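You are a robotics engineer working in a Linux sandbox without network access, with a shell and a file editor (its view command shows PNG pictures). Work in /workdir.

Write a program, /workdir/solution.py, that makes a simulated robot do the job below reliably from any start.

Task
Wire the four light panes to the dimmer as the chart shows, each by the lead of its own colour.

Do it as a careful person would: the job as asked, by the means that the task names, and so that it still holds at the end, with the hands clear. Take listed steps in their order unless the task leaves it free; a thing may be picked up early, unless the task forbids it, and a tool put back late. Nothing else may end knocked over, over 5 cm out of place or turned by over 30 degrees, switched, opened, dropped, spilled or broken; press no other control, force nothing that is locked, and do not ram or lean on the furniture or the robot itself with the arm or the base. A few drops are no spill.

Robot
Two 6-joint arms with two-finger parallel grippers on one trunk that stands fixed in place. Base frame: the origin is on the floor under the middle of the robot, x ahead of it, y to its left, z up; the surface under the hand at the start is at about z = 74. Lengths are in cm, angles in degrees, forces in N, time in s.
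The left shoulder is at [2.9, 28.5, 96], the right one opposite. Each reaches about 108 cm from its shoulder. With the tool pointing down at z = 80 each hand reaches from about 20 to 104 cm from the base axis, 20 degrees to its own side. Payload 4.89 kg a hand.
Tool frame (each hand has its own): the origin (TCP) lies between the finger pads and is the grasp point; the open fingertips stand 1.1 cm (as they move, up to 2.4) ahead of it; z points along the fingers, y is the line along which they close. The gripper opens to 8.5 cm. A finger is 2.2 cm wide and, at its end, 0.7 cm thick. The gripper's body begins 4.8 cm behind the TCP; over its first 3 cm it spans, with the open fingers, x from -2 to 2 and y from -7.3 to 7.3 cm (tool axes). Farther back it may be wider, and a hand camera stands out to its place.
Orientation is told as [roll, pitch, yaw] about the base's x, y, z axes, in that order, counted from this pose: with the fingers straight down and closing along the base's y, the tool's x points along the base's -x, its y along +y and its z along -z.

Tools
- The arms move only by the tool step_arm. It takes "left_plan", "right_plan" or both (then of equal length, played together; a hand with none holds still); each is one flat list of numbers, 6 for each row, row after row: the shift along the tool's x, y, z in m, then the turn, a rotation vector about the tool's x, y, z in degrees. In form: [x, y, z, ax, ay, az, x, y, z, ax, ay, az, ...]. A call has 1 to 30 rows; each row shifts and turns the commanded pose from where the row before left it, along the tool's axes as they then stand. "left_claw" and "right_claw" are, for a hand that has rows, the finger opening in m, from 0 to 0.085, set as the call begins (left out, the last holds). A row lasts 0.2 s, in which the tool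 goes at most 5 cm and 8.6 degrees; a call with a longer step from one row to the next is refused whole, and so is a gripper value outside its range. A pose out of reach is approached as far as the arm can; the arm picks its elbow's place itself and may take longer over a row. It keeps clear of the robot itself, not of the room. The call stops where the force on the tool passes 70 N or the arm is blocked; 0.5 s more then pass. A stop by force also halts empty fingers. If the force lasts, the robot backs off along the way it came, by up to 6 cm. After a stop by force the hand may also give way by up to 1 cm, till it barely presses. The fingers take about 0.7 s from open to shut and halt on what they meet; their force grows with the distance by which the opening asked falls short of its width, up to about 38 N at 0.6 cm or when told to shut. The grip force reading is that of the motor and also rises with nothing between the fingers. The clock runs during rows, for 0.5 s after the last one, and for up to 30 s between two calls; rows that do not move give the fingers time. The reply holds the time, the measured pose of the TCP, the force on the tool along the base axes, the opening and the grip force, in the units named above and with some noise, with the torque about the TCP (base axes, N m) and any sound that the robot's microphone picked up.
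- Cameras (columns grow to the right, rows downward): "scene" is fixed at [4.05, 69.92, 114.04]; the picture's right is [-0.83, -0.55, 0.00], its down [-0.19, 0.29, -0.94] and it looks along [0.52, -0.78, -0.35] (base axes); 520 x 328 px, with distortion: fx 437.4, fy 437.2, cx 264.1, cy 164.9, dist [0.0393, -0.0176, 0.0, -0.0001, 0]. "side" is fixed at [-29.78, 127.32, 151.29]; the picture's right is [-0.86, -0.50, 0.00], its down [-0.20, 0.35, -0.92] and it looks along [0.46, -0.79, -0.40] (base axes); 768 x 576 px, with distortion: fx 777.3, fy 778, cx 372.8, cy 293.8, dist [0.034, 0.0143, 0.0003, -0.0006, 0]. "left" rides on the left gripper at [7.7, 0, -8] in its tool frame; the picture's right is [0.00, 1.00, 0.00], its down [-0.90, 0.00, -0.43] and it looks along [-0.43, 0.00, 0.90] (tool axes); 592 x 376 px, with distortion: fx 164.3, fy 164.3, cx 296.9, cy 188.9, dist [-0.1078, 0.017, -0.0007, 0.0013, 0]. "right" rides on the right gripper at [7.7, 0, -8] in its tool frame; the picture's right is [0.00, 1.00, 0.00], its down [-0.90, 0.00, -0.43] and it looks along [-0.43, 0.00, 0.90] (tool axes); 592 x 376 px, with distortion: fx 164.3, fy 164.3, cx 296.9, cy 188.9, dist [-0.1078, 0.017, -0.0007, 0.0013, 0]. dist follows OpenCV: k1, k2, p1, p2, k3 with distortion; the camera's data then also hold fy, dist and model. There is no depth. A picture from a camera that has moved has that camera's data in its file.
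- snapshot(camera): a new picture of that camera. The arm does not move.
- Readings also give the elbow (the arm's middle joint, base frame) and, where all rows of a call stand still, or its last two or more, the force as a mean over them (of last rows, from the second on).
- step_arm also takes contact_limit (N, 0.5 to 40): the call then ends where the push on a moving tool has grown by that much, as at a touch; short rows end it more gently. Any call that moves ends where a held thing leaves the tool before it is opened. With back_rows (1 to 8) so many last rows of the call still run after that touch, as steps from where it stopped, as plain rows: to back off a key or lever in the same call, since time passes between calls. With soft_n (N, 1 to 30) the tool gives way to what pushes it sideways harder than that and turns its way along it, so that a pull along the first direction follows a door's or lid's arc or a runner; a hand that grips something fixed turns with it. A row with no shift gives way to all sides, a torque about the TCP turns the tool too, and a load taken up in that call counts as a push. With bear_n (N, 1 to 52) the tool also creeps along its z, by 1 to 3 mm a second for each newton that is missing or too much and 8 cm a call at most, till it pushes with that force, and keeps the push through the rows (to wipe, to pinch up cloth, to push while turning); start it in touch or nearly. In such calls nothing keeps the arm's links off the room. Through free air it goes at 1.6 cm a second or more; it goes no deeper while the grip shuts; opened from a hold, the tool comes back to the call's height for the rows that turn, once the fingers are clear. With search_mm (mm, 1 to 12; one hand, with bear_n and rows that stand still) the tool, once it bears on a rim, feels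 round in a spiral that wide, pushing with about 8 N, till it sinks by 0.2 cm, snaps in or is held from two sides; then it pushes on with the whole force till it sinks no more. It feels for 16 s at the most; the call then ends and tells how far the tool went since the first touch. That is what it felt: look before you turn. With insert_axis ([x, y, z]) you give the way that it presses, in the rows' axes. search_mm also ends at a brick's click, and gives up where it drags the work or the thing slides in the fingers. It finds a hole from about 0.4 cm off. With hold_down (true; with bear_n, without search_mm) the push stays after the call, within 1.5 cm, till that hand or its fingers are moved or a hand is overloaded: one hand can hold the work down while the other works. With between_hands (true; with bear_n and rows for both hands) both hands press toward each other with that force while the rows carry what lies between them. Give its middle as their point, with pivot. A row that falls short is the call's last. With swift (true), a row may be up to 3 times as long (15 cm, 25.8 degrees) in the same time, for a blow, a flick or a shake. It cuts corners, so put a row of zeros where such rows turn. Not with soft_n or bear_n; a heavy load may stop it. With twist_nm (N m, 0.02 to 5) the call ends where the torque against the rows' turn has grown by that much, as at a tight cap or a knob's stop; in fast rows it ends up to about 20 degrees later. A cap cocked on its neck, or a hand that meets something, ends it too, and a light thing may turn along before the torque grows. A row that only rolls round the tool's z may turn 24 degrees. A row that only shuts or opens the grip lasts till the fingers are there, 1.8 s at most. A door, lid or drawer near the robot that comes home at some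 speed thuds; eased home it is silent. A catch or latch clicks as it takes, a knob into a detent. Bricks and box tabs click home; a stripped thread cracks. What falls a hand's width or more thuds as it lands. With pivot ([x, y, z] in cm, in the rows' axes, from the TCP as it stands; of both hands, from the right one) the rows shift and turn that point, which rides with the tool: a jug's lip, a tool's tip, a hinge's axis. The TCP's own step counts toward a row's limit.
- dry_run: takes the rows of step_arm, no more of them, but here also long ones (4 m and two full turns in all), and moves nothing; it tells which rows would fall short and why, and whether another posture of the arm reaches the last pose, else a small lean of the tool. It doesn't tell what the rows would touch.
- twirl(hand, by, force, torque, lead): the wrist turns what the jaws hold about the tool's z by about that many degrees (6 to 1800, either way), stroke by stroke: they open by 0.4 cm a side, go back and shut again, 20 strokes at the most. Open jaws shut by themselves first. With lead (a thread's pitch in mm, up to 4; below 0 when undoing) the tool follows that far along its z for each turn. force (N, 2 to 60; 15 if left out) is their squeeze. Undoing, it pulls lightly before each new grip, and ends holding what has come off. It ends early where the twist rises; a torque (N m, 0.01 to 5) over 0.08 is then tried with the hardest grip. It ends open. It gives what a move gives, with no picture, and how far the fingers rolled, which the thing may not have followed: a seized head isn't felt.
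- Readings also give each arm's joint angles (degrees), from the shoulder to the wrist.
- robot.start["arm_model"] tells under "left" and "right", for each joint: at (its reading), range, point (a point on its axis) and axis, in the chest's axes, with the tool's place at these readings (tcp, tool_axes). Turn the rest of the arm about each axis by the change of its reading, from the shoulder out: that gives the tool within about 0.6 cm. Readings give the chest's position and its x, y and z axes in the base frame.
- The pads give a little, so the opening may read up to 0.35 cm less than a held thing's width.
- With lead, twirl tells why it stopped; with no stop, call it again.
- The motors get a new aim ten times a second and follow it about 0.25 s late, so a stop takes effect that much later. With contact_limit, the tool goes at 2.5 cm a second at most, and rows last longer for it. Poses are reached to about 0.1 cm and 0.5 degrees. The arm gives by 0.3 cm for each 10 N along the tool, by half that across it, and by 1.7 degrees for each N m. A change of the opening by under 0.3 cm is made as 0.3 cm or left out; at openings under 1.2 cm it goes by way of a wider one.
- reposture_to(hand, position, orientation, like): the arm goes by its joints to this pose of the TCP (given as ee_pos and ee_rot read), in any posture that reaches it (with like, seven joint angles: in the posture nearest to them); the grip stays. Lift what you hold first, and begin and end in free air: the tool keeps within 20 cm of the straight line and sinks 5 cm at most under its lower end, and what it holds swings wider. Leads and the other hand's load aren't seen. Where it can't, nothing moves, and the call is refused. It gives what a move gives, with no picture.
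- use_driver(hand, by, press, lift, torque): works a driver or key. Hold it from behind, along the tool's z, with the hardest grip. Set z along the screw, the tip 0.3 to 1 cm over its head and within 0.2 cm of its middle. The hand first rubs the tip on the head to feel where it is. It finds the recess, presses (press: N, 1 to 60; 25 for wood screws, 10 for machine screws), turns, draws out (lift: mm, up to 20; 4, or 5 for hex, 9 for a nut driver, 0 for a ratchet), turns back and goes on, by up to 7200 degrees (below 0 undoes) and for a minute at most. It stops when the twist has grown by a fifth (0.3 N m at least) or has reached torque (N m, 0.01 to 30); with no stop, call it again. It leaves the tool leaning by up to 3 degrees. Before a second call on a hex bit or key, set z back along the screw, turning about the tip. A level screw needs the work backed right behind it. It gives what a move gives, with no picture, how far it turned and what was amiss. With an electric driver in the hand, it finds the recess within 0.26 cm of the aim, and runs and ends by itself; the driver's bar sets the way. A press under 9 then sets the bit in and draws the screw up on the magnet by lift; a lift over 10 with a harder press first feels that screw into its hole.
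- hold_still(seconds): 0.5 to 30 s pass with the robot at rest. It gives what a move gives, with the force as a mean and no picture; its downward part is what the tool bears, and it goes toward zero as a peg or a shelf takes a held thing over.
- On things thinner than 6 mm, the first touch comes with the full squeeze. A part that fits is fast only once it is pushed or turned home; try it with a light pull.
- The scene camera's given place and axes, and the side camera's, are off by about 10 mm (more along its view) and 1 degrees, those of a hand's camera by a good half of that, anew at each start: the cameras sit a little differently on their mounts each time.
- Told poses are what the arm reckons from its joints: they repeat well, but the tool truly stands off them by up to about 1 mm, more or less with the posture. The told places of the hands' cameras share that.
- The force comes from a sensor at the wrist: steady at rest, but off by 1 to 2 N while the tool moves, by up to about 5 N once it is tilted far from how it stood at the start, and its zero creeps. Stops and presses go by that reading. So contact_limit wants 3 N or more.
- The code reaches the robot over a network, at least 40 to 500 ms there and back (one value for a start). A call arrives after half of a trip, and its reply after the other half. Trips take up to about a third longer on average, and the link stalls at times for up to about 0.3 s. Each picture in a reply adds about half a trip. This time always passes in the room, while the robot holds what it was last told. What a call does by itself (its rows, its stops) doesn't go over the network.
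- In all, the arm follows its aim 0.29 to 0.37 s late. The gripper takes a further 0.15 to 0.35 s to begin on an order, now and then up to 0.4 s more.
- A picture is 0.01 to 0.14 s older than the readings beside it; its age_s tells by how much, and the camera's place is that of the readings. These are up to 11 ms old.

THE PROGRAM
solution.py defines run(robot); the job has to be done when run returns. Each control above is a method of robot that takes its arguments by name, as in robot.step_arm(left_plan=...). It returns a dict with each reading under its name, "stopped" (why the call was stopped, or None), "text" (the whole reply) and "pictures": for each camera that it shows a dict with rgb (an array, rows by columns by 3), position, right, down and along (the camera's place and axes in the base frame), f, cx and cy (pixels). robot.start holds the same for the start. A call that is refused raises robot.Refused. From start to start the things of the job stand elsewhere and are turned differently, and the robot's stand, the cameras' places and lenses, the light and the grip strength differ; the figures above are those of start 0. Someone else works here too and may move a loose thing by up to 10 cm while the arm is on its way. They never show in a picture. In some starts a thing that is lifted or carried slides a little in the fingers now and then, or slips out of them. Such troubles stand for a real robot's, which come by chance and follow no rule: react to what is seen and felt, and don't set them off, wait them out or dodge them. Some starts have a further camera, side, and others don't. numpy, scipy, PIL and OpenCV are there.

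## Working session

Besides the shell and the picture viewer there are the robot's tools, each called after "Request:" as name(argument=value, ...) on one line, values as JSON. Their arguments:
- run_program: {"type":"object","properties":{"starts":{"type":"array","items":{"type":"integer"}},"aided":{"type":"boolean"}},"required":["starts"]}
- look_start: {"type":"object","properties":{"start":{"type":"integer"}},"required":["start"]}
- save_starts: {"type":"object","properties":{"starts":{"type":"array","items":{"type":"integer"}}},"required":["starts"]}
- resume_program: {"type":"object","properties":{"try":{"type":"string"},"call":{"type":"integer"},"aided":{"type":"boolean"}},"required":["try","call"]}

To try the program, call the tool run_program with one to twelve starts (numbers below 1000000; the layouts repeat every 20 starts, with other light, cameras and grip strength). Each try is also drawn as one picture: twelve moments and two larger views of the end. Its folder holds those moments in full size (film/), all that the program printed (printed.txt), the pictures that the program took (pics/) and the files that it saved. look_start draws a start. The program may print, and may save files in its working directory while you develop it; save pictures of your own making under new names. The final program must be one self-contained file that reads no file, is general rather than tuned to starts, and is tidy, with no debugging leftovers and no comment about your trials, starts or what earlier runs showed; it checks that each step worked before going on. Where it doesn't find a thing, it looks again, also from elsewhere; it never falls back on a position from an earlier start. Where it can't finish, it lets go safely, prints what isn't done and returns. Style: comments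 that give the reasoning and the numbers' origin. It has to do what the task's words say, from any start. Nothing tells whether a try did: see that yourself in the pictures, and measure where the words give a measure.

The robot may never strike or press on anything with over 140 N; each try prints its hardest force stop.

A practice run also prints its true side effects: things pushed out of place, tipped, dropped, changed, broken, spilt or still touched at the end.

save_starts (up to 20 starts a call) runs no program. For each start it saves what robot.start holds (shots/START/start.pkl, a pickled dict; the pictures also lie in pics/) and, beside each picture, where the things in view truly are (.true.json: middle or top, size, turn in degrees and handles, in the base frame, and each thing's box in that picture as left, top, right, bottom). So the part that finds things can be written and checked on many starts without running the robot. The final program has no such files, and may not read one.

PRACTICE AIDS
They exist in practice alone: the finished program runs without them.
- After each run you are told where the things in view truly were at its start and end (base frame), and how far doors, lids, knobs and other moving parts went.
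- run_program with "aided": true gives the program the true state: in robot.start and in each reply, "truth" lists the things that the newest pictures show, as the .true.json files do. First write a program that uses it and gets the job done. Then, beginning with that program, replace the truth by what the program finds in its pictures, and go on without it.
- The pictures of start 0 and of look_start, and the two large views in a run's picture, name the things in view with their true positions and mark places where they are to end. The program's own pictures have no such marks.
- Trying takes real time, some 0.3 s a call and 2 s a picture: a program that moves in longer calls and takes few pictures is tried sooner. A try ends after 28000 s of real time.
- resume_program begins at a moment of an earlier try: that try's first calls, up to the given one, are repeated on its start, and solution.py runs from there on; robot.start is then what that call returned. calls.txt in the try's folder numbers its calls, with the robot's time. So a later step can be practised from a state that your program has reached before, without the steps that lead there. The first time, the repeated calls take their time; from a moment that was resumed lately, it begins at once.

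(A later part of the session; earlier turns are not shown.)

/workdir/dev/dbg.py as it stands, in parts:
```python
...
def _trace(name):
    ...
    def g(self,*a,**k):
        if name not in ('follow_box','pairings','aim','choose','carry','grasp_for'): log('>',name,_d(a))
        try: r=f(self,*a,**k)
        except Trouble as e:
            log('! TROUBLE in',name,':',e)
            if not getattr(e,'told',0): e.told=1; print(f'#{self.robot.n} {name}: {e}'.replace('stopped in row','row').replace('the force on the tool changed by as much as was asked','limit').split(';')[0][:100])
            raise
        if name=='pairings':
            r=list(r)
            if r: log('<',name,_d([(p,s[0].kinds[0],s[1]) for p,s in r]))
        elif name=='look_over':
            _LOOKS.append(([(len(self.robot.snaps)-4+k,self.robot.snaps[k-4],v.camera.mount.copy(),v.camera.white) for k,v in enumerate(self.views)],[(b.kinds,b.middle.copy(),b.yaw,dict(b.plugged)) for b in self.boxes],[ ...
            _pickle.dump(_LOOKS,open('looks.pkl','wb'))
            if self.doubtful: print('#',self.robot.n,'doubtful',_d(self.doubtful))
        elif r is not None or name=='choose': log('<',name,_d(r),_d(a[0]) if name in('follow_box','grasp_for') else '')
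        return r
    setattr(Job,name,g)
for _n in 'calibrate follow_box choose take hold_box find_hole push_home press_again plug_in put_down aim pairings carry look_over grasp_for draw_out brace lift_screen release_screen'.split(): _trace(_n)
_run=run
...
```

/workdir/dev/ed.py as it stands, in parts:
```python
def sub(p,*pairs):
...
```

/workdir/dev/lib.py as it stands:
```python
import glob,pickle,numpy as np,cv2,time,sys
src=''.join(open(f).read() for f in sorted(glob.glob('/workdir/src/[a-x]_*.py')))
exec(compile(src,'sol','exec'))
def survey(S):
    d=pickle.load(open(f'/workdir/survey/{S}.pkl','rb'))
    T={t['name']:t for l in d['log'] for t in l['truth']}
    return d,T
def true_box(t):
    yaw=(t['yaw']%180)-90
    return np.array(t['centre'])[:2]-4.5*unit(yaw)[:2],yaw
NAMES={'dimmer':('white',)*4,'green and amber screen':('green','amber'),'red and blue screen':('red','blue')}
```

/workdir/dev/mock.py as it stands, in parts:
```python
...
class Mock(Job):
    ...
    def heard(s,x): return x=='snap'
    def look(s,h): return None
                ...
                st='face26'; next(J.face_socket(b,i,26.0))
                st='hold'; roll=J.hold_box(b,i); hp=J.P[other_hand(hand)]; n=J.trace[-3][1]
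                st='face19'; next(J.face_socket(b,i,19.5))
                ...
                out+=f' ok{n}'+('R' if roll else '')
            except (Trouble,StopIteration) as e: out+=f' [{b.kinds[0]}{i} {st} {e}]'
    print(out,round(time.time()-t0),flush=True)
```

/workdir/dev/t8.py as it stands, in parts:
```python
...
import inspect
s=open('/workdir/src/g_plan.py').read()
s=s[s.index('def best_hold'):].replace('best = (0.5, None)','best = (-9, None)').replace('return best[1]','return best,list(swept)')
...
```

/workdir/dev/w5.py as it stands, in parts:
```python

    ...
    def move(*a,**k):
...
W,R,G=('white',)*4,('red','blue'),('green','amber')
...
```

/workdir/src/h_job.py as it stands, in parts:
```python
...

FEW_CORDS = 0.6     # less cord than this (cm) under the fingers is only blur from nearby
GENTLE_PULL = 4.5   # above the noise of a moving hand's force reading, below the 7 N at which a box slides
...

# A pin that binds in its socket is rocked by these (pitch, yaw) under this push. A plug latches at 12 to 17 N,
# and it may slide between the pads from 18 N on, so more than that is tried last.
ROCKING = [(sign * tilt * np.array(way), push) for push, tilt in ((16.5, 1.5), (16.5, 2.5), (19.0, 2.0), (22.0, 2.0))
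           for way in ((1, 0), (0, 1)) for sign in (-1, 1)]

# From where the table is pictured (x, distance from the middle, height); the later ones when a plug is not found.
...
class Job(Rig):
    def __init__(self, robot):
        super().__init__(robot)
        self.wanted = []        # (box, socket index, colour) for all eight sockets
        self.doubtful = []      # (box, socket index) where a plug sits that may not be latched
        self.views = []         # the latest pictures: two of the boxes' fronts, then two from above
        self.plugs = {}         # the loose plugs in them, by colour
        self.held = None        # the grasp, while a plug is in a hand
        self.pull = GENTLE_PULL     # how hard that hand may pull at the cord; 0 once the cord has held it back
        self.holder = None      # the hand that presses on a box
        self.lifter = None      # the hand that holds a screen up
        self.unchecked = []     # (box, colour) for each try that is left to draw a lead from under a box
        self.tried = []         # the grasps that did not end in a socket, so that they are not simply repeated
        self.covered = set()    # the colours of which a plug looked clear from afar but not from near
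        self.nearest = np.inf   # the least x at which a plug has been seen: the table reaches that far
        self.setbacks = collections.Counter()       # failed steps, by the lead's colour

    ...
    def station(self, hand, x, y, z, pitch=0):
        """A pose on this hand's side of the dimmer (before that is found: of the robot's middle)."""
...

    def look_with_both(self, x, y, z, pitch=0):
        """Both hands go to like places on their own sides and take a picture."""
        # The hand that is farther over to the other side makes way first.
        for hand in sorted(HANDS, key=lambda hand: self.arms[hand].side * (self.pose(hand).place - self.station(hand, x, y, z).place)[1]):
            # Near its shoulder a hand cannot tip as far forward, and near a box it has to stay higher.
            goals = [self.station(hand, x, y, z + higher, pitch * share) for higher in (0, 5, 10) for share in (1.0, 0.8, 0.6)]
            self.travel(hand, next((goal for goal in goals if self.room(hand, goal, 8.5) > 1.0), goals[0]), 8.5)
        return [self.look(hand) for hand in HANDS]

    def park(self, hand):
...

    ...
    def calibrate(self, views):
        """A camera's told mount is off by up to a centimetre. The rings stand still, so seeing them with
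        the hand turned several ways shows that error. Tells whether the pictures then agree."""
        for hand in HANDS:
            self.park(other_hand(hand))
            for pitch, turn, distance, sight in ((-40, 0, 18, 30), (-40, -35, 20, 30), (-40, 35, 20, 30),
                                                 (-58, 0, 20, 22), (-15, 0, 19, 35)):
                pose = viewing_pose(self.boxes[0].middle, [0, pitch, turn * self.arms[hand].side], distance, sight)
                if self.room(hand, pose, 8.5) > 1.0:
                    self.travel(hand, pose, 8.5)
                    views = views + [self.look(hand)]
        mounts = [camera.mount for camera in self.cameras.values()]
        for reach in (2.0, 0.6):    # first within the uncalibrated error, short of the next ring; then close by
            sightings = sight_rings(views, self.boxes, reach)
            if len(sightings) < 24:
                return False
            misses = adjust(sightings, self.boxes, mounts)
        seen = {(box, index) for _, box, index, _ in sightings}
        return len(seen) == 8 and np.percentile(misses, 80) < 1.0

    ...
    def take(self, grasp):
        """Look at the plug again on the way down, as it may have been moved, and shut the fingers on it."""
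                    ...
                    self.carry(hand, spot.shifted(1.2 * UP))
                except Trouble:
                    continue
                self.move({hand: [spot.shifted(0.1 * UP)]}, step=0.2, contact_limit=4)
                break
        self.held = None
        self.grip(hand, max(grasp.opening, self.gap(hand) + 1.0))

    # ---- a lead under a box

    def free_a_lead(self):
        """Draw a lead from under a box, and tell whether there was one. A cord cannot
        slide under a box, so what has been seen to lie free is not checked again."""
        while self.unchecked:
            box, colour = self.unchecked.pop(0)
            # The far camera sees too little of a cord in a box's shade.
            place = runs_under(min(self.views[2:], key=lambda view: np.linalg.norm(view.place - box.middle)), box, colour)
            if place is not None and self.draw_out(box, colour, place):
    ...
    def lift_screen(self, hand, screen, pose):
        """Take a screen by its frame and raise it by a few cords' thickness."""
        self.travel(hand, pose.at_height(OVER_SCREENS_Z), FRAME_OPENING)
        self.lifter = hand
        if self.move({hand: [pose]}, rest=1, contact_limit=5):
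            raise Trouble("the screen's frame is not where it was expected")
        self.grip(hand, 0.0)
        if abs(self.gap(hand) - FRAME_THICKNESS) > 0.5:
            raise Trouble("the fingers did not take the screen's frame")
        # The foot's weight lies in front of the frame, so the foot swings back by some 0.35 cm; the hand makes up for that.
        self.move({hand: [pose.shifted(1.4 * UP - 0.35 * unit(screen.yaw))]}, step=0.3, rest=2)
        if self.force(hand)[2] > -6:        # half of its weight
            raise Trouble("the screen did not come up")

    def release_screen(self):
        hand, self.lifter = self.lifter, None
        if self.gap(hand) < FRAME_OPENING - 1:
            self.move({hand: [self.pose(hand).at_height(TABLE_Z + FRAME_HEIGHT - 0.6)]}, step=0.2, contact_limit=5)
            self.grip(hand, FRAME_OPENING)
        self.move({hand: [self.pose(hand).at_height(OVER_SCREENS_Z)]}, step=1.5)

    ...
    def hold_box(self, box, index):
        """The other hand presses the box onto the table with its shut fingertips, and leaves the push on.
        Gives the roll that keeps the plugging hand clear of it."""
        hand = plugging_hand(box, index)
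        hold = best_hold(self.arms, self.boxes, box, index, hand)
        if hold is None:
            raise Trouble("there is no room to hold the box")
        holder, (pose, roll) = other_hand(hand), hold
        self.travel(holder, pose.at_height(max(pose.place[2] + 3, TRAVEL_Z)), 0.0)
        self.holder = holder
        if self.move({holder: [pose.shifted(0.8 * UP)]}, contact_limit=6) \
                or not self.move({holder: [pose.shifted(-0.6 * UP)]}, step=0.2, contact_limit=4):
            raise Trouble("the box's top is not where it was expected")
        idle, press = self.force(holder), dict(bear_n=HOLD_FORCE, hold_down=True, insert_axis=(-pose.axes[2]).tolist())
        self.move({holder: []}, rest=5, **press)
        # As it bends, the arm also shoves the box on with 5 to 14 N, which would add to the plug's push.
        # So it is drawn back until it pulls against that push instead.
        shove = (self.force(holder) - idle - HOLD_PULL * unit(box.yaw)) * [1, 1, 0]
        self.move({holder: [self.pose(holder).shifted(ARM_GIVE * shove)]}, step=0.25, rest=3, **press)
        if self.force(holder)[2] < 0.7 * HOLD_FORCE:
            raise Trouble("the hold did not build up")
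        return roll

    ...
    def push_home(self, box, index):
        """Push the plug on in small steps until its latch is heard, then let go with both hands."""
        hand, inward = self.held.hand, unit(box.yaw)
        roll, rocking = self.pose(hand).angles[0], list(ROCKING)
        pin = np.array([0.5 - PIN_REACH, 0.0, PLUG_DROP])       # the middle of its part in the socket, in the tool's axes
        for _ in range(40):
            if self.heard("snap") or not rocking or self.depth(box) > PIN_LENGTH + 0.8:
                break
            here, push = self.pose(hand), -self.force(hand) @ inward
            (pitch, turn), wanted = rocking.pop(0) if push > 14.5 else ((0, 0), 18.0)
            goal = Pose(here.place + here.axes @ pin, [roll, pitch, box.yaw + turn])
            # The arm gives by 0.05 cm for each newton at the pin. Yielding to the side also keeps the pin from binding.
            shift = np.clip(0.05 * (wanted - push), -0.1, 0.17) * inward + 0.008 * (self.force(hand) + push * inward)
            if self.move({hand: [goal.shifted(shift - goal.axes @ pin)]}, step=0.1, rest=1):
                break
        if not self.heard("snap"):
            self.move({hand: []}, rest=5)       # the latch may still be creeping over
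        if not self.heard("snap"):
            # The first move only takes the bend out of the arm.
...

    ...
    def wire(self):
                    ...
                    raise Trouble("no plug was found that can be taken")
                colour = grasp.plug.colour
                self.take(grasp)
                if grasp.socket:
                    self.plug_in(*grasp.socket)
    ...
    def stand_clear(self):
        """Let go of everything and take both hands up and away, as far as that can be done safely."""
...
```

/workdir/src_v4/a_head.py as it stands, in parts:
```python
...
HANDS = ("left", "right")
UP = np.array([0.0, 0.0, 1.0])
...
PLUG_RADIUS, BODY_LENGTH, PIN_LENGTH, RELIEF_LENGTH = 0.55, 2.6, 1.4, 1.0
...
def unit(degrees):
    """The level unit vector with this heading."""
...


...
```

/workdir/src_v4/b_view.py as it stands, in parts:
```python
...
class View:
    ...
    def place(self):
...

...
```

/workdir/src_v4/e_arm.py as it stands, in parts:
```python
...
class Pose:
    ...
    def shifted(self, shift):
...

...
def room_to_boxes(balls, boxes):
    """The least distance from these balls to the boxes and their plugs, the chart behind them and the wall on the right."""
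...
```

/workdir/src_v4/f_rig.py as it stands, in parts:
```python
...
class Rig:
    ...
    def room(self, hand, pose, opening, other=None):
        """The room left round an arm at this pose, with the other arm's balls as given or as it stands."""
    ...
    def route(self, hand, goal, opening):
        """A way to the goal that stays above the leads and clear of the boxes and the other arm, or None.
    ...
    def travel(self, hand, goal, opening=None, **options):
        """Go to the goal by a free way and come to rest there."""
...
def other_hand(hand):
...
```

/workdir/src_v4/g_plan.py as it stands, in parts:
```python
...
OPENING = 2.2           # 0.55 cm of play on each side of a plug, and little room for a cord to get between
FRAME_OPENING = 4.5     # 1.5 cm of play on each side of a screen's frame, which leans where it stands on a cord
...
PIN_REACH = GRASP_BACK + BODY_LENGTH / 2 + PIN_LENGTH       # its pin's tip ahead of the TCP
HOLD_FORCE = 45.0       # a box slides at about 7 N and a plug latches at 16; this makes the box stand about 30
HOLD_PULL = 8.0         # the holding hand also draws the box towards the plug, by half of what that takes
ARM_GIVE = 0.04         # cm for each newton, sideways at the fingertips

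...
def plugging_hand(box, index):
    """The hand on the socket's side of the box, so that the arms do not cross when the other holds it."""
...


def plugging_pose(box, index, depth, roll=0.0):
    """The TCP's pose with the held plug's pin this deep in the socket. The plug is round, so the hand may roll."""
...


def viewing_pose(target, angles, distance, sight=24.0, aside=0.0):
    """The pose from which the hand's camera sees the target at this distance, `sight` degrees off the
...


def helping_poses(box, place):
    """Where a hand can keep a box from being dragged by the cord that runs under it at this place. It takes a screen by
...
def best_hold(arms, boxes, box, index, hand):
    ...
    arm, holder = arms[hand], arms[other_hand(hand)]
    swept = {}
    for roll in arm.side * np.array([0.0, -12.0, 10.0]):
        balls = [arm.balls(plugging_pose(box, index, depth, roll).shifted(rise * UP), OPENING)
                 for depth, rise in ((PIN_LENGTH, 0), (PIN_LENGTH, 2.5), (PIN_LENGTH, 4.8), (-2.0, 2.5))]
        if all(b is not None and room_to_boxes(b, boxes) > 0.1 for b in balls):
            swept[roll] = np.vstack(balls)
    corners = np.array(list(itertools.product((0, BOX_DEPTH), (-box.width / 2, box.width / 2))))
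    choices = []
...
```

Request:
resume_program(try="027_start25", call=450, aided=true)

```text
start 25: the program ran to its end; ended at 935 s after 23 calls; force stops 0; side effects: none; picture: runs/028_start25/film.png
truly, at the start (base frame, cm): green lead middle [45.7, -25.3, 74.2]; green plug middle [38.9, -13.3, 74.5], turned -164.0 degrees; green plug middle [42.8, -10.6, 74.5], turned 36.0 degrees; amber lead middle [41.0, 15.0, 74.2]; amber plug middle [31.6, 3.9, 74.5], turned -18.0 degrees; amber plug middle [35.7, 1.5, 74.5], turned -26.0 degrees; red lead middle [52.3, 21.6, 74.2]; red plug middle [49.2, 7.3, 74.5], turned 47.0 degrees; red plug middle [54.0, 7.1, 74.5], turned 0.0 degrees; blue lead middle [23.8, -25.9, 73.9]; blue plug middle [25.8, -11.5, 74.5], turned -18.0 degrees; blue plug middle [30.4, -13.0, 74.5], turned -18.0 degrees; wiring chart middle [77.9, -9.4, 91.3], turned -89.0 degrees; red and blue screen middle [58.4, -23.4, 83.9], turned -88.0 degrees; green and amber screen middle [56.1, 24.9, 84.0], turned -67.0 degrees; brass thumb nut middle [60.5, 40.0, 74.7], turned 90.0 degrees
truly, at the end (base frame, cm): green lead middle [40.1, 13.2, 75.4]; green plug middle [48.6, 27.5, 78.2], turned -62.0 degrees; green plug middle [55.4, 2.3, 78.2], turned -87.0 degrees; amber lead middle [45.7, 5.4, 77.2]; amber plug middle [55.4, -6.9, 78.2], turned -90.0 degrees; amber plug middle [52.4, 18.0, 78.2], turned -101.0 degrees; red lead middle [42.2, -2.6, 76.2]; red plug middle [52.7, -18.4, 78.2], turned -92.0 degrees; red plug middle [55.3, 6.9, 78.2], turned 91.0 degrees; blue lead middle [23.6, -25.0, 73.2]; blue plug middle [25.4, -11.3, 74.6], turned -18.0 degrees; blue plug middle [30.3, -11.8, 74.6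], turned -23.0 degrees; dimmer middle [61.0, 0.0, 77.3], turned -90.0 degrees; red and blue screen middle [58.4, -23.4, 83.9], turned -89.0 degrees; wiring chart middle [77.9, -9.4, 91.3], turned -89.0 degrees; green and amber screen middle [55.9, 24.9, 83.9], turned -69.0 degrees
> push_home (Box(white [56.49,0.06,78.26] 0.0 []) 3)
  #1 R 3r [54.11,-6.83,80.44] [0.2,-0.2,0.0] F[-4.6,0.2,2.5]   lF[9,-1,45]     depth 0.58
  #2 R 3r [54.14,-6.81,80.45] [-0.3,0.1,0.1] F[-10.8,0.0,4.4]   lF[10,-1,44]     depth 0.60
  #3 R 3r [54.15,-6.81,80.45] [-0.4,0.3,0.1] F[-12.3,-0.6,3.1]   lF[10,-1,44]     depth 0.60
  #4 R 3r [54.20,-6.82,80.46] [0.4,0.4,-0.4] F[-17.2,1.1,3.8]   lF[10,-1,44]     depth 0.65
  #5 R 3r [54.15,-6.81,80.31] [0.1,-2.7,0.0] F[-13.3,1.5,2.7]   lF[10,-1,44]     depth 0.70
  #6 R 4r [54.26,-6.83,80.45] [-0.2,0.2,0.3] F[-18.6,-0.9,2.1]   lF[10,-1,44]     depth 0.71
  #7 R 3r [54.34,-6.85,80.52] [0.2,2.2,-0.1] F[-15.9,0.8,1.9]   lF[10,-1,44]     depth 0.72
  #8 R 5r [54.14,-6.86,80.22] [0.2,-4.8,0.2] F[-14.9,-0.3,1.3]   lF[10,-1,44]     depth 0.75
  #9 R 2r [54.20,-6.82,80.20] [-0.2,-5.0,0.0] F[-14.3,1.0,0.6]   lF[10,-1,44]     depth 0.82
  #10 R 5r [54.39,-6.83,80.36] [-0.2,-0.1,-0.2] F[-18.8,0.3,-0.3]   lF[10,-1,44]     depth 0.85
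  #11 R 6r [54.32,-6.85,80.01] [0.2,-7.8,0.0] F[-11.3,0.0,-0.5]   lF[9,-1,44]     depth 1.01
  #12 R 7r [54.58,-6.84,80.24] [-0.1,-0.2,0.1] F[-14.1,1.3,-2.9]   lF[9,-1,45]     depth 1.05
  #13 R 3r [54.60,-6.84,80.25] [-0.2,0.2,0.1] F[-20.0,-1.1,-1.6]   lF[10,-1,44]     depth 1.05
  #14 R 7r [54.58,-6.85,79.89] [0.2,-8.2,-0.2] F[-11.1,0.0,-3.6]   lF[9,-1,45]     depth 1.28
  #15 R 7r [54.86,-6.82,80.12] [-0.3,-0.2,0.0] F[-12.5,0.1,-5.0]   lF[9,-1,45]     depth 1.33
  #16 R 3r [54.89,-6.83,80.12] [0.2,0.4,0.0] F[-17.4,0.3,-2.6]   lF[9,-1,45]     depth 1.34
  #17 R 2r [54.89,-6.83,80.12] [0.0,0.2,0.0] F[-17.9,0.7,-2.5]   lF[9,-1,44]     depth 1.34
  #18 R 4r [55.07,-6.86,80.21] [0.1,4.4,0.0] F[-12.3,-1.4,-6.3]   lF[9,-1,45]     depth 1.37
  #19 R 4r [55.29,-6.84,80.05] [0.0,0.4,0.1] F[-9.0,0.3,-3.7]   heard: snap lF[9,-1,45]     depth 1.74
  #20 R 1r [55.43,-6.86,80.25] [-0.3,-0.3,0.1] F[-4.7,-1.4,-2.1] g2.24 {'right_claw': 0.022}  lF[9,-1,45]
  #21 R 3r [55.47,-6.86,82.64] [-0.2,-0.4,0.2] F[-3.8,0.1,-1.8] g2.24   lF[8,-1,45]
  #22 L 3r [60.36,3.76,85.31] [-12.1,-0.3,0.1] F[0.1,-0.1,-0.5] g0.0  
  #23 R 1r [52.60,-6.86,85.09] [-0.1,-0.7,0.1] F[1.4,0.0,-0.1] g2.24
```

```bash
cd /workdir && PYTHONPATH=dev python - <<'EOF'
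from ed import sub
sub('h_job.py',
('''# A pin that binds in its socket is rocked by these (pitch, yaw) under this push. A plug latches at 12 to 17 N,
# and it may slide between the pads from 18 N on, so more than that is tried last.
ROCKING = [(sign * tilt * np.array(way), push) for push, tilt in ((16.5, 1.5), (16.5, 2.5), (19.0, 2.0), (22.0, 2.0))
           for way in ((1, 0), (0, 1)) for sign in (-1, 1)]
''','''# A pin that binds in its socket is rocked by these (pitch, yaw, push). A plug may sit 8 degrees askew between the
# pads, but past a pitch of 3 the hand would meet a screen's frame. A plug latches at 12 to 17 N and may slide
# between the pads from 18 N on, so more than that is tried last.
ROCKING = [(pitch, yaw, 16.5) for pitch, yaw in ((-1.5, 0), (1.5, 0), (0, -1.5), (0, 1.5), (-3, 0), (3, 0),
                                                 (-5.5, 0), (-8, 0), (0, -2.5), (0, 2.5))]
ROCKING += [(pitch, yaw, push) for push in (19.0, 22.0) for pitch, yaw in ((-6, 0), (3, 0), (0, -2), (0, 2))]
'''),
('''        roll, rocking = self.pose(hand).angles[0], list(ROCKING)
''','''        roll, pitch, turn, rocking = self.pose(hand).angles[0], 0.0, 0.0, list(ROCKING)
'''),
('''            (pitch, turn), wanted = rocking.pop(0) if push > 14.5 else ((0, 0), 18.0)
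''','''            pitch, turn, wanted = rocking.pop(0) if push > 14.5 else (pitch, turn, 18.0)     # what has eased it is kept
'''),
('''swings back by some 0.35 cm; the hand makes up for that.
        self.move({hand: [pose.shifted(1.4 * UP - 0.35 * unit(screen.yaw))]}''','''swings back by some 0.15 cm; the hand makes up for that.
        self.move({hand: [pose.shifted(1.4 * UP - 0.15 * unit(screen.yaw))]}'''),
('''    def release_screen(self):''','''    def make_way(self, box, index):
        """If a screen's frame leaves the hand no room at this socket, set the screen a little back and aside.
        Tells whether it did. Two such shifts in all keep it well within 5 cm of its place."""
        hand = plugging_hand(box, index)
        arm = self.arms[hand]
        way = way_in(arm, box, index, arm.side * max(ROLLS))
        for screen in self.boxes[1:]:
            if screen is not box and way is not None and room_to_boxes(way, [screen]) < 0.4 and self.shifts < 2:
                self.park(other_hand(hand))
                for pose in helping_poses(screen, None):
                    if self.room(hand, pose, FRAME_OPENING) > 0.4:
                        self.shifts += 1
                        self.lift_screen(hand, screen, pose)
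                        away = 1.3 * unit(screen.yaw) + arm.side * 1.0 * unit(screen.yaw + 90)
                        self.move({hand: [self.pose(hand).shifted(away)]}, step=0.3, contact_limit=5)
                        return True
        return False

    def release_screen(self):'''),
('''        self.unchecked = [] ''','''        self.shifts = 0         # how often a screen has been moved out of the way
        self.unchecked = [] '''),
('''                colour = grasp.plug.colour
                self.take(grasp)
''','''                if grasp.socket and self.make_way(*grasp.socket):
                    continue
                colour = grasp.plug.colour
                self.take(grasp)
'''),
('''    # ---- a lead under a box
''','''    # ---- a box in the way
'''),
)
sub('g_plan.py',
('''ARM_GIVE = 0.04 ''','''ROLLS = (0.0, -12.0, 10.0, 17.0)    # of the plugging hand, towards the box's middle; more, and a finger's link meets the box
ARM_GIVE = 0.04 '''),
('''def viewing_pose(''','''def way_in(arm, box, index, roll):
    """Balls that fill the arm's way into this socket and back up; None if it is out of reach."""
    way = [arm.balls(plugging_pose(box, index, depth, roll).shifted(rise * UP), OPENING)
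           for depth, rise in ((PIN_LENGTH, 0), (PIN_LENGTH, 2.5), (PIN_LENGTH, 4.8), (-2.0, 2.5))]
    return None if any(balls is None for balls in way) else np.vstack(way)


def viewing_pose('''),
('''    swept = {}
    for roll in arm.side * np.array([0.0, -12.0, 10.0]):
        balls = [arm.balls(plugging_pose(box, index, depth, roll).shifted(rise * UP), OPENING)
                 for depth, rise in ((PIN_LENGTH, 0), (PIN_LENGTH, 2.5), (PIN_LENGTH, 4.8), (-2.0, 2.5))]
        if all(b is not None and room_to_boxes(b, boxes) > 0.1 for b in balls):
            swept[roll] = np.vstack(balls)
''','''    ways = {roll: way_in(arm, box, index, roll) for roll in arm.side * np.array(ROLLS)}
    swept = {roll: way for roll, way in ways.items() if way is not None and room_to_boxes(way, boxes) > 0.1}
'''),
)
EOF
python - <<'EOF'
s=open('/workdir/src/g_plan.py').read()
a=s.index("ROLLS = "); b=s.index("ARM_GIVE"); line=s[a:b]; s=s[:a]+s[b:]
i=s.index("HOLD_FORCE = "); s=s[:i]+line+s[i:]
open('/workdir/src/g_plan.py','w').write(s)
EOF
sed -n 1,16p src/g_plan.py; sed -i '/^ROCKING=/d' dev/w5.py; sed -i "s/release_screen'.split/release_screen make_way'.split/; s/if name not in ('follow_box',/if name not in ('make_way','follow_box',/; s/elif r is not None or name=='choose'/elif (r is not None and (name!='make_way' or r)) or name=='choose'/" dev/dbg.py; dev/mk.sh dev/dbg.py dev/w5.py
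```

```text
# ---------------------------------------------------------------- choosing grasps and holds

GRASP_Z = TABLE_Z + FINGERTIP + 0.06    # the fingertips just clear the table
GRASP_BACK = 0.25       # the TCP behind the body's middle: the pads then end 0.45 cm short of its front
OPENING = 2.2           # 0.55 cm of play on each side of a plug, and little room for a cord to get between
FRAME_OPENING = 4.5     # 1.5 cm of play on each side of a screen's frame, which leans where it stands on a cord
CORD_GAPS = (0.1, 0.75)     # what the fingers read when shut on a cord of 0.3 cm, or on two
PLUG_DROP = GRASP_Z - TABLE_Z - PLUG_RADIUS     # a held plug's axis below the TCP
PIN_REACH = GRASP_BACK + BODY_LENGTH / 2 + PIN_LENGTH       # its pin's tip ahead of the TCP
ROLLS = (0.0, -12.0, 10.0, 17.0)    # of the plugging hand, towards the box's middle; more, and a finger's link meets the box
HOLD_FORCE = 45.0       # a box slides at about 7 N and a plug latches at 16; this makes the box stand about 30
HOLD_PULL = 8.0         # the holding hand also draws the box towards the plug, by half of what that takes
ARM_GIVE = 0.04         # cm for each newton, sideways at the fingertips
```

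Request:
resume_program(try="027_start25", call=450, aided=true)

```text
start 25: the program ran to its end; ended at 934 s after 23 calls; force stops 0; side effects: none; picture: runs/029_start25/film.png
truly, at the start (base frame, cm): green lead middle [45.7, -25.3, 74.2]; green plug middle [38.9, -13.3, 74.5], turned -164.0 degrees; green plug middle [42.8, -10.6, 74.5], turned 36.0 degrees; amber lead middle [41.0, 15.0, 74.2]; amber plug middle [31.6, 3.9, 74.5], turned -18.0 degrees; amber plug middle [35.7, 1.5, 74.5], turned -26.0 degrees; red lead middle [52.3, 21.6, 74.2]; red plug middle [49.2, 7.3, 74.5], turned 47.0 degrees; red plug middle [54.0, 7.1, 74.5], turned 0.0 degrees; blue lead middle [23.8, -25.9, 73.9]; blue plug middle [25.8, -11.5, 74.5], turned -18.0 degrees; blue plug middle [30.4, -13.0, 74.5], turned -18.0 degrees; wiring chart middle [77.9, -9.4, 91.3], turned -89.0 degrees; red and blue screen middle [58.4, -23.4, 83.9], turned -88.0 degrees; green and amber screen middle [56.1, 24.9, 84.0], turned -67.0 degrees; brass thumb nut middle [60.5, 40.0, 74.7], turned 90.0 degrees
truly, at the end (base frame, cm): green lead middle [40.1, 13.2, 75.4]; green plug middle [48.6, 27.5, 78.2], turned -62.0 degrees; green plug middle [55.4, 2.3, 78.2], turned -87.0 degrees; amber lead middle [45.7, 5.4, 77.2]; amber plug middle [55.3, -6.9, 78.2], turned -89.0 degrees; amber plug middle [52.4, 18.0, 78.2], turned -101.0 degrees; red lead middle [42.2, -2.6, 76.1]; red plug middle [52.7, -18.4, 78.2], turned -92.0 degrees; red plug middle [55.3, 6.9, 78.2], turned 91.0 degrees; blue lead middle [23.6, -25.0, 73.2]; blue plug middle [25.4, -11.3, 74.6], turned -18.0 degrees; blue plug middle [30.3, -11.8, 74.6], turned -23.0 degrees; dimmer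 middle [61.0, 0.0, 77.3], turned -90.0 degrees; red and blue screen middle [58.4, -23.4, 83.9], turned -89.0 degrees; wiring chart middle [77.9, -9.4, 91.3], turned -89.0 degrees; green and amber screen middle [55.9, 24.9, 83.9], turned -69.0 degrees
> push_home (Box(white [56.49,0.06,78.26] 0.0 []) 3)
  #1 R 3r [54.11,-6.83,80.44] [0.2,-0.2,0.0] F[-4.6,0.3,2.4]   lF[9,-1,45]     depth 0.58
  #2 R 3r [54.14,-6.81,80.44] [-0.3,0.1,0.1] F[-10.4,0.0,4.3]   lF[10,-1,44]     depth 0.60
  #3 R 3r [54.15,-6.81,80.45] [-0.4,0.3,0.1] F[-12.1,-0.8,2.9]   lF[10,-1,44]     depth 0.60
  #4 R 3r [54.20,-6.82,80.46] [0.4,0.4,-0.4] F[-17.0,1.3,3.8]   lF[10,-1,44]     depth 0.65
  #5 R 3r [54.17,-6.83,80.36] [0.1,-1.6,0.5] F[-15.3,0.7,2.8]   lF[10,-1,44]     depth 0.68
  #6 R 4r [54.27,-6.83,80.50] [0.1,1.4,-0.4] F[-15.3,1.6,2.2]   lF[10,-1,44]     depth 0.68
  #7 R 2r [54.24,-6.78,80.45] [-0.1,0.2,-1.3] F[-18.0,-0.9,1.9]   lF[10,-2,44]     depth 0.69
  #8 R 3r [54.25,-6.91,80.42] [0.2,0.0,1.4] F[-15.0,1.8,0.1]   lF[10,-1,44]     depth 0.71
  #9 R 3r [54.18,-6.85,80.29] [-0.3,-3.0,0.0] F[-15.3,0.4,0.8]   lF[10,-1,44]     depth 0.74
  #10 R 5r [54.40,-6.85,80.54] [-0.1,2.9,0.1] F[-18.7,0.1,2.9]   lF[10,-1,44]     depth 0.76
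  #11 R 7r [54.19,-6.84,80.17] [0.2,-5.6,0.0] F[-11.9,-1.2,0.0]   lF[9,-1,44]     depth 0.82
  #12 R 3r [54.21,-6.84,80.18] [-0.2,-5.4,0.1] F[-18.3,-1.1,1.7]   lF[10,-1,44]     depth 0.84
  #13 R 3r [54.26,-6.83,80.05] [0.0,-8.3,-0.1] F[-11.6,-0.1,-1.0]   lF[9,-1,44]     depth 0.97
  #14 R 3r [54.28,-6.84,80.07] [0.1,-8.0,0.0] F[-16.7,0.7,1.2]   lF[10,-1,44]     depth 0.98
  #15 R 6r [54.57,-6.78,80.23] [0.1,-0.1,-2.1] F[-13.1,-1.3,-3.1]   lF[9,-1,45]     depth 1.03
  #16 R 3r [54.59,-6.78,80.23] [0.2,0.4,-2.4] F[-17.3,-0.6,-2.5]   lF[9,-1,44]     depth 1.03
  #17 R 4r [54.59,-6.89,80.21] [-0.1,0.0,1.6] F[-16.1,3.3,-3.3]   lF[9,-1,45]     depth 1.05
  #18 R 5r [54.69,-6.85,79.98] [-0.3,-5.7,0.4] F[-12.7,0.9,-2.4]   lF[9,-1,45]     depth 1.33
  #19 R 3r [54.99,-6.87,79.96] [0.2,-6.4,-0.1] F[-8.5,0.9,-3.0]   heard: snap lF[9,-1,45]     depth 1.65
  #20 R 1r [55.16,-6.92,80.06] [-0.2,-6.6,0.0] F[-4.7,-2.3,-1.5] g2.19 {'right_claw': 0.022}  lF[9,-1,45]
  #21 R 3r [55.07,-6.88,82.69] [0.0,-7.1,-0.1] F[0.8,0.0,-0.3] g2.24   lF[9,-1,45]
  #22 L 3r [60.38,3.76,85.29] [-12.1,-0.3,0.1] F[0.3,0.0,-0.1] g0.0  
  #23 R 1r [52.01,-6.92,84.97] [0.0,-7.0,-0.1] F[0.7,-0.2,0.3] g2.24
```

```bash
cd /workdir && PYTHONPATH=dev python - <<'EOF'
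from ed import sub
sub('h_job.py',
('''(-3, 0), (3, 0),
                                                 (-5.5, 0), (-8, 0), (0, -2.5), (0, 2.5))]
ROCKING += [(pitch, yaw, push) for push in (19.0, 22.0) for pitch, yaw in ((-6, 0), (3, 0), (0, -2), (0, 2))]
''','''(-3, 0), (3, 0),
                                                 (-5.5, 0), (0, -2.5), (0, 2.5), (-8, 0))]
ROCKING += [(pitch, yaw, push) for push in (19.0, 22.0) for pitch, yaw in ((3, 0), (-7, 0), (0, -2), (0, 2), (-7, 0))]
'''),
('''        for _ in range(40):
            if self.heard("snap")''','''        for _ in range(45):
            if self.heard("snap")'''),
)
EOF
cat > dev/w6.py <<'EOF'

_mw=Job.make_way; _run2=run
def run(robot):
    force=int(robot.start['pictures']['scene']['rgb'].sum())%2
    def mw(self,box,index):
        global ROLLS
        keep=ROLLS
        if force: ROLLS=(-12.0,)
        try:
            r=_mw(self,box,index)
            if r: print('#',self.robot.n,'made way',box.kinds[0],index)
            return r
        finally: ROLLS=keep
    Job.make_way=mw; print('forced' if force else 'plain'); _run2(robot)
EOF
dev/mk.sh dev/dbg.py dev/w6.py; cd dev; sed -i 's/n=J.trace\[-3\]\[1\]/n=int(abs(roll))/' mock.py; timeout 500 python mock.py 14 18 1 9
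```

```text
14 ok12R ok12R ok12R [white3 after the left hand has no free way] ok0 ok0 ok0 ok0 14
18 ok0 ok12R ok12R ok12R ok0 ok0 ok0 ok0 14
 1 ok12R ok12R ok12R ok0 ok0 ok0 ok0 ok0 15
 9 ok12R ok12R ok12R ok0 ok0 ok0 ok0 ok0 13
```

```bash
cd /workdir/dev && python - <<'EOF'
s=open('mock.py').read()
s=s.replace("except (Trouble,StopIteration) as e: out+=f' [{b.kinds[0]}{i} {st} {e}]'","except (Trouble,StopIteration) as e:\n                out+=f' [{b.kinds[0]}{i} {st} {e}]'; print({h:(p.place.round(1),p.angles.round()) for h,p in J.P.items()},[J.room(h,J.P[h],x) for h in HANDS for x in (J.G[h],8.5)]); J.stand_clear(); print({h:(p.place.round(1),p.angles.round()) for h,p in J.P.items()})")
open('mock.py','w').write(s)
EOF
timeout 500 python mock.py 14
```

```text
{'left': (array([66.1,  3.7, 87.4]), array([ -6., -10., -56.])), 'right': (array([56. , -6.7, 84.9]), array([-10.,   0.,   3.]))} [np.float64(1.8331692219654903), np.float64(0.9514628246961936), np.float64(1.9361211788801882), np.float64(1.9361211788801882)]
{'left': (array([ 36.,  38., 118.]), array([0., 0., 0.])), 'right': (array([ 36., -38., 118.]), array([0., 0., 0.]))}
14 ok12R ok12R ok12R [white3 after the left hand has no free way] ok0 ok0 ok0 ok0 14
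```

```bash
cd /workdir && PYTHONPATH=dev python - <<'EOF'
from ed import sub
sub('h_job.py',
('''        # The hand that is farther over to the other side makes way first.
        for hand in sorted(HANDS, key=lambda hand: self.arms[hand].side * (self.pose(hand).place - self.station(hand, x, y, z).place)[1]):
            # Near its shoulder a hand cannot tip as far forward, and near a box it has to stay higher.
            goals = [self.station(hand, x, y, z + higher, pitch * share) for higher in (0, 5, 10) for share in (1.0, 0.8, 0.6)]
            self.travel(hand, next((goal for goal in goals if self.room(hand, goal, 8.5) > 1.0), goals[0]), 8.5)
        return [self.look(hand) for hand in HANDS]
''','''        def goal(hand):
            # Near its shoulder a hand cannot tip as far forward, and near a box it has to stay higher.
            poses = [self.station(hand, x, y, z + higher, pitch * share) for higher in (0, 5, 10) for share in (1.0, 0.8, 0.6)]
            return next((pose for pose in poses if self.room(hand, pose, WIDE_OPEN) > 1.0), poses[0])

        # The hand that is farther over to the other side makes way first, unless the other hems it in.
        order = sorted(HANDS, key=lambda hand: self.arms[hand].side * (self.pose(hand).place - goal(hand).place)[1])
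        for hand in order if self.route(order[0], goal(order[0]), WIDE_OPEN) else order[::-1]:
            self.travel(hand, goal(hand), WIDE_OPEN)
        return [self.look(hand) for hand in HANDS]
'''),
('''                if self.room(hand, pose, 8.5) > 1.0:
                    self.travel(hand, pose, 8.5)
''','''                if self.room(hand, pose, WIDE_OPEN) > 1.0:
                    self.travel(hand, pose, WIDE_OPEN)
'''),
('''FEW_CORDS = 0.6 ''','''WIDE_OPEN = 8.5     # the fingers then hide the least of a picture
FEW_CORDS = 0.6 '''),
)
EOF
dev/mk.sh dev/dbg.py dev/w6.py; cd dev; (for s in "0 1 2 3 4" "5 6 7 8 9" "10 11 12 13 14" "15 16 17 18 19"; do OMP_NUM_THREADS=1 timeout 500 python mock.py $s & done; wait); nproc
```

```text
10 ok12R ok0 ok12R ok12R ok0 ok0 ok0 ok0 32
 0 ok12R ok12R ok12R ok12R ok0 ok0 ok0 ok0 33
 5 ok12R ok12R ok0 ok0 ok0 ok0 ok0 ok0 34
15 ok12R ok12R ok12R ok0 ok0 ok0 ok0 ok0 35
11 ok12R ok0 ok12R ok12R ok0 ok0 ok0 ok0 30
 6 ok0 ok0 ok12R ok12R ok0 ok0 ok0 ok0 32
16 ok12R ok12R ok12R ok0 ok0 ok0 ok0 ok0 38
 1 ok12R ok12R ok12R ok0 ok0 ok0 ok0 ok0 40
12 ok12R ok0 ok12R ok12R ok0 ok0 ok0 ok0 26
 7 ok12R ok0 ok12R ok0 ok0 ok0 ok0 ok0 26
 2 ok0 ok0 ok0 ok12R ok0 ok0 ok0 ok0 25
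17 ok12R ok12R ok0 ok12R ok0 ok0 ok0 ok0 29
 8 ok12R ok12R ok0 ok12R ok0 ok0 ok0 ok0 26
13 ok12R ok12R ok12R ok12R ok0 ok0 ok0 ok0 33
 3 ok12R ok12R ok12R ok12R ok0 ok0 ok0 ok0 28
18 ok0 ok12R ok12R ok12R ok0 ok0 ok0 ok0 28
 9 ok12R ok12R ok12R ok0 ok0 ok0 ok0 ok0 28
14 ok12R ok12R ok12R ok10R ok0 ok0 ok0 ok0 28
 4 ok0 ok12R ok12R ok12R ok0 ok0 ok0 ok0 27
19 ok12R ok12R ok12R ok0 ok0 ok0 ok0 ok0 27
2
```

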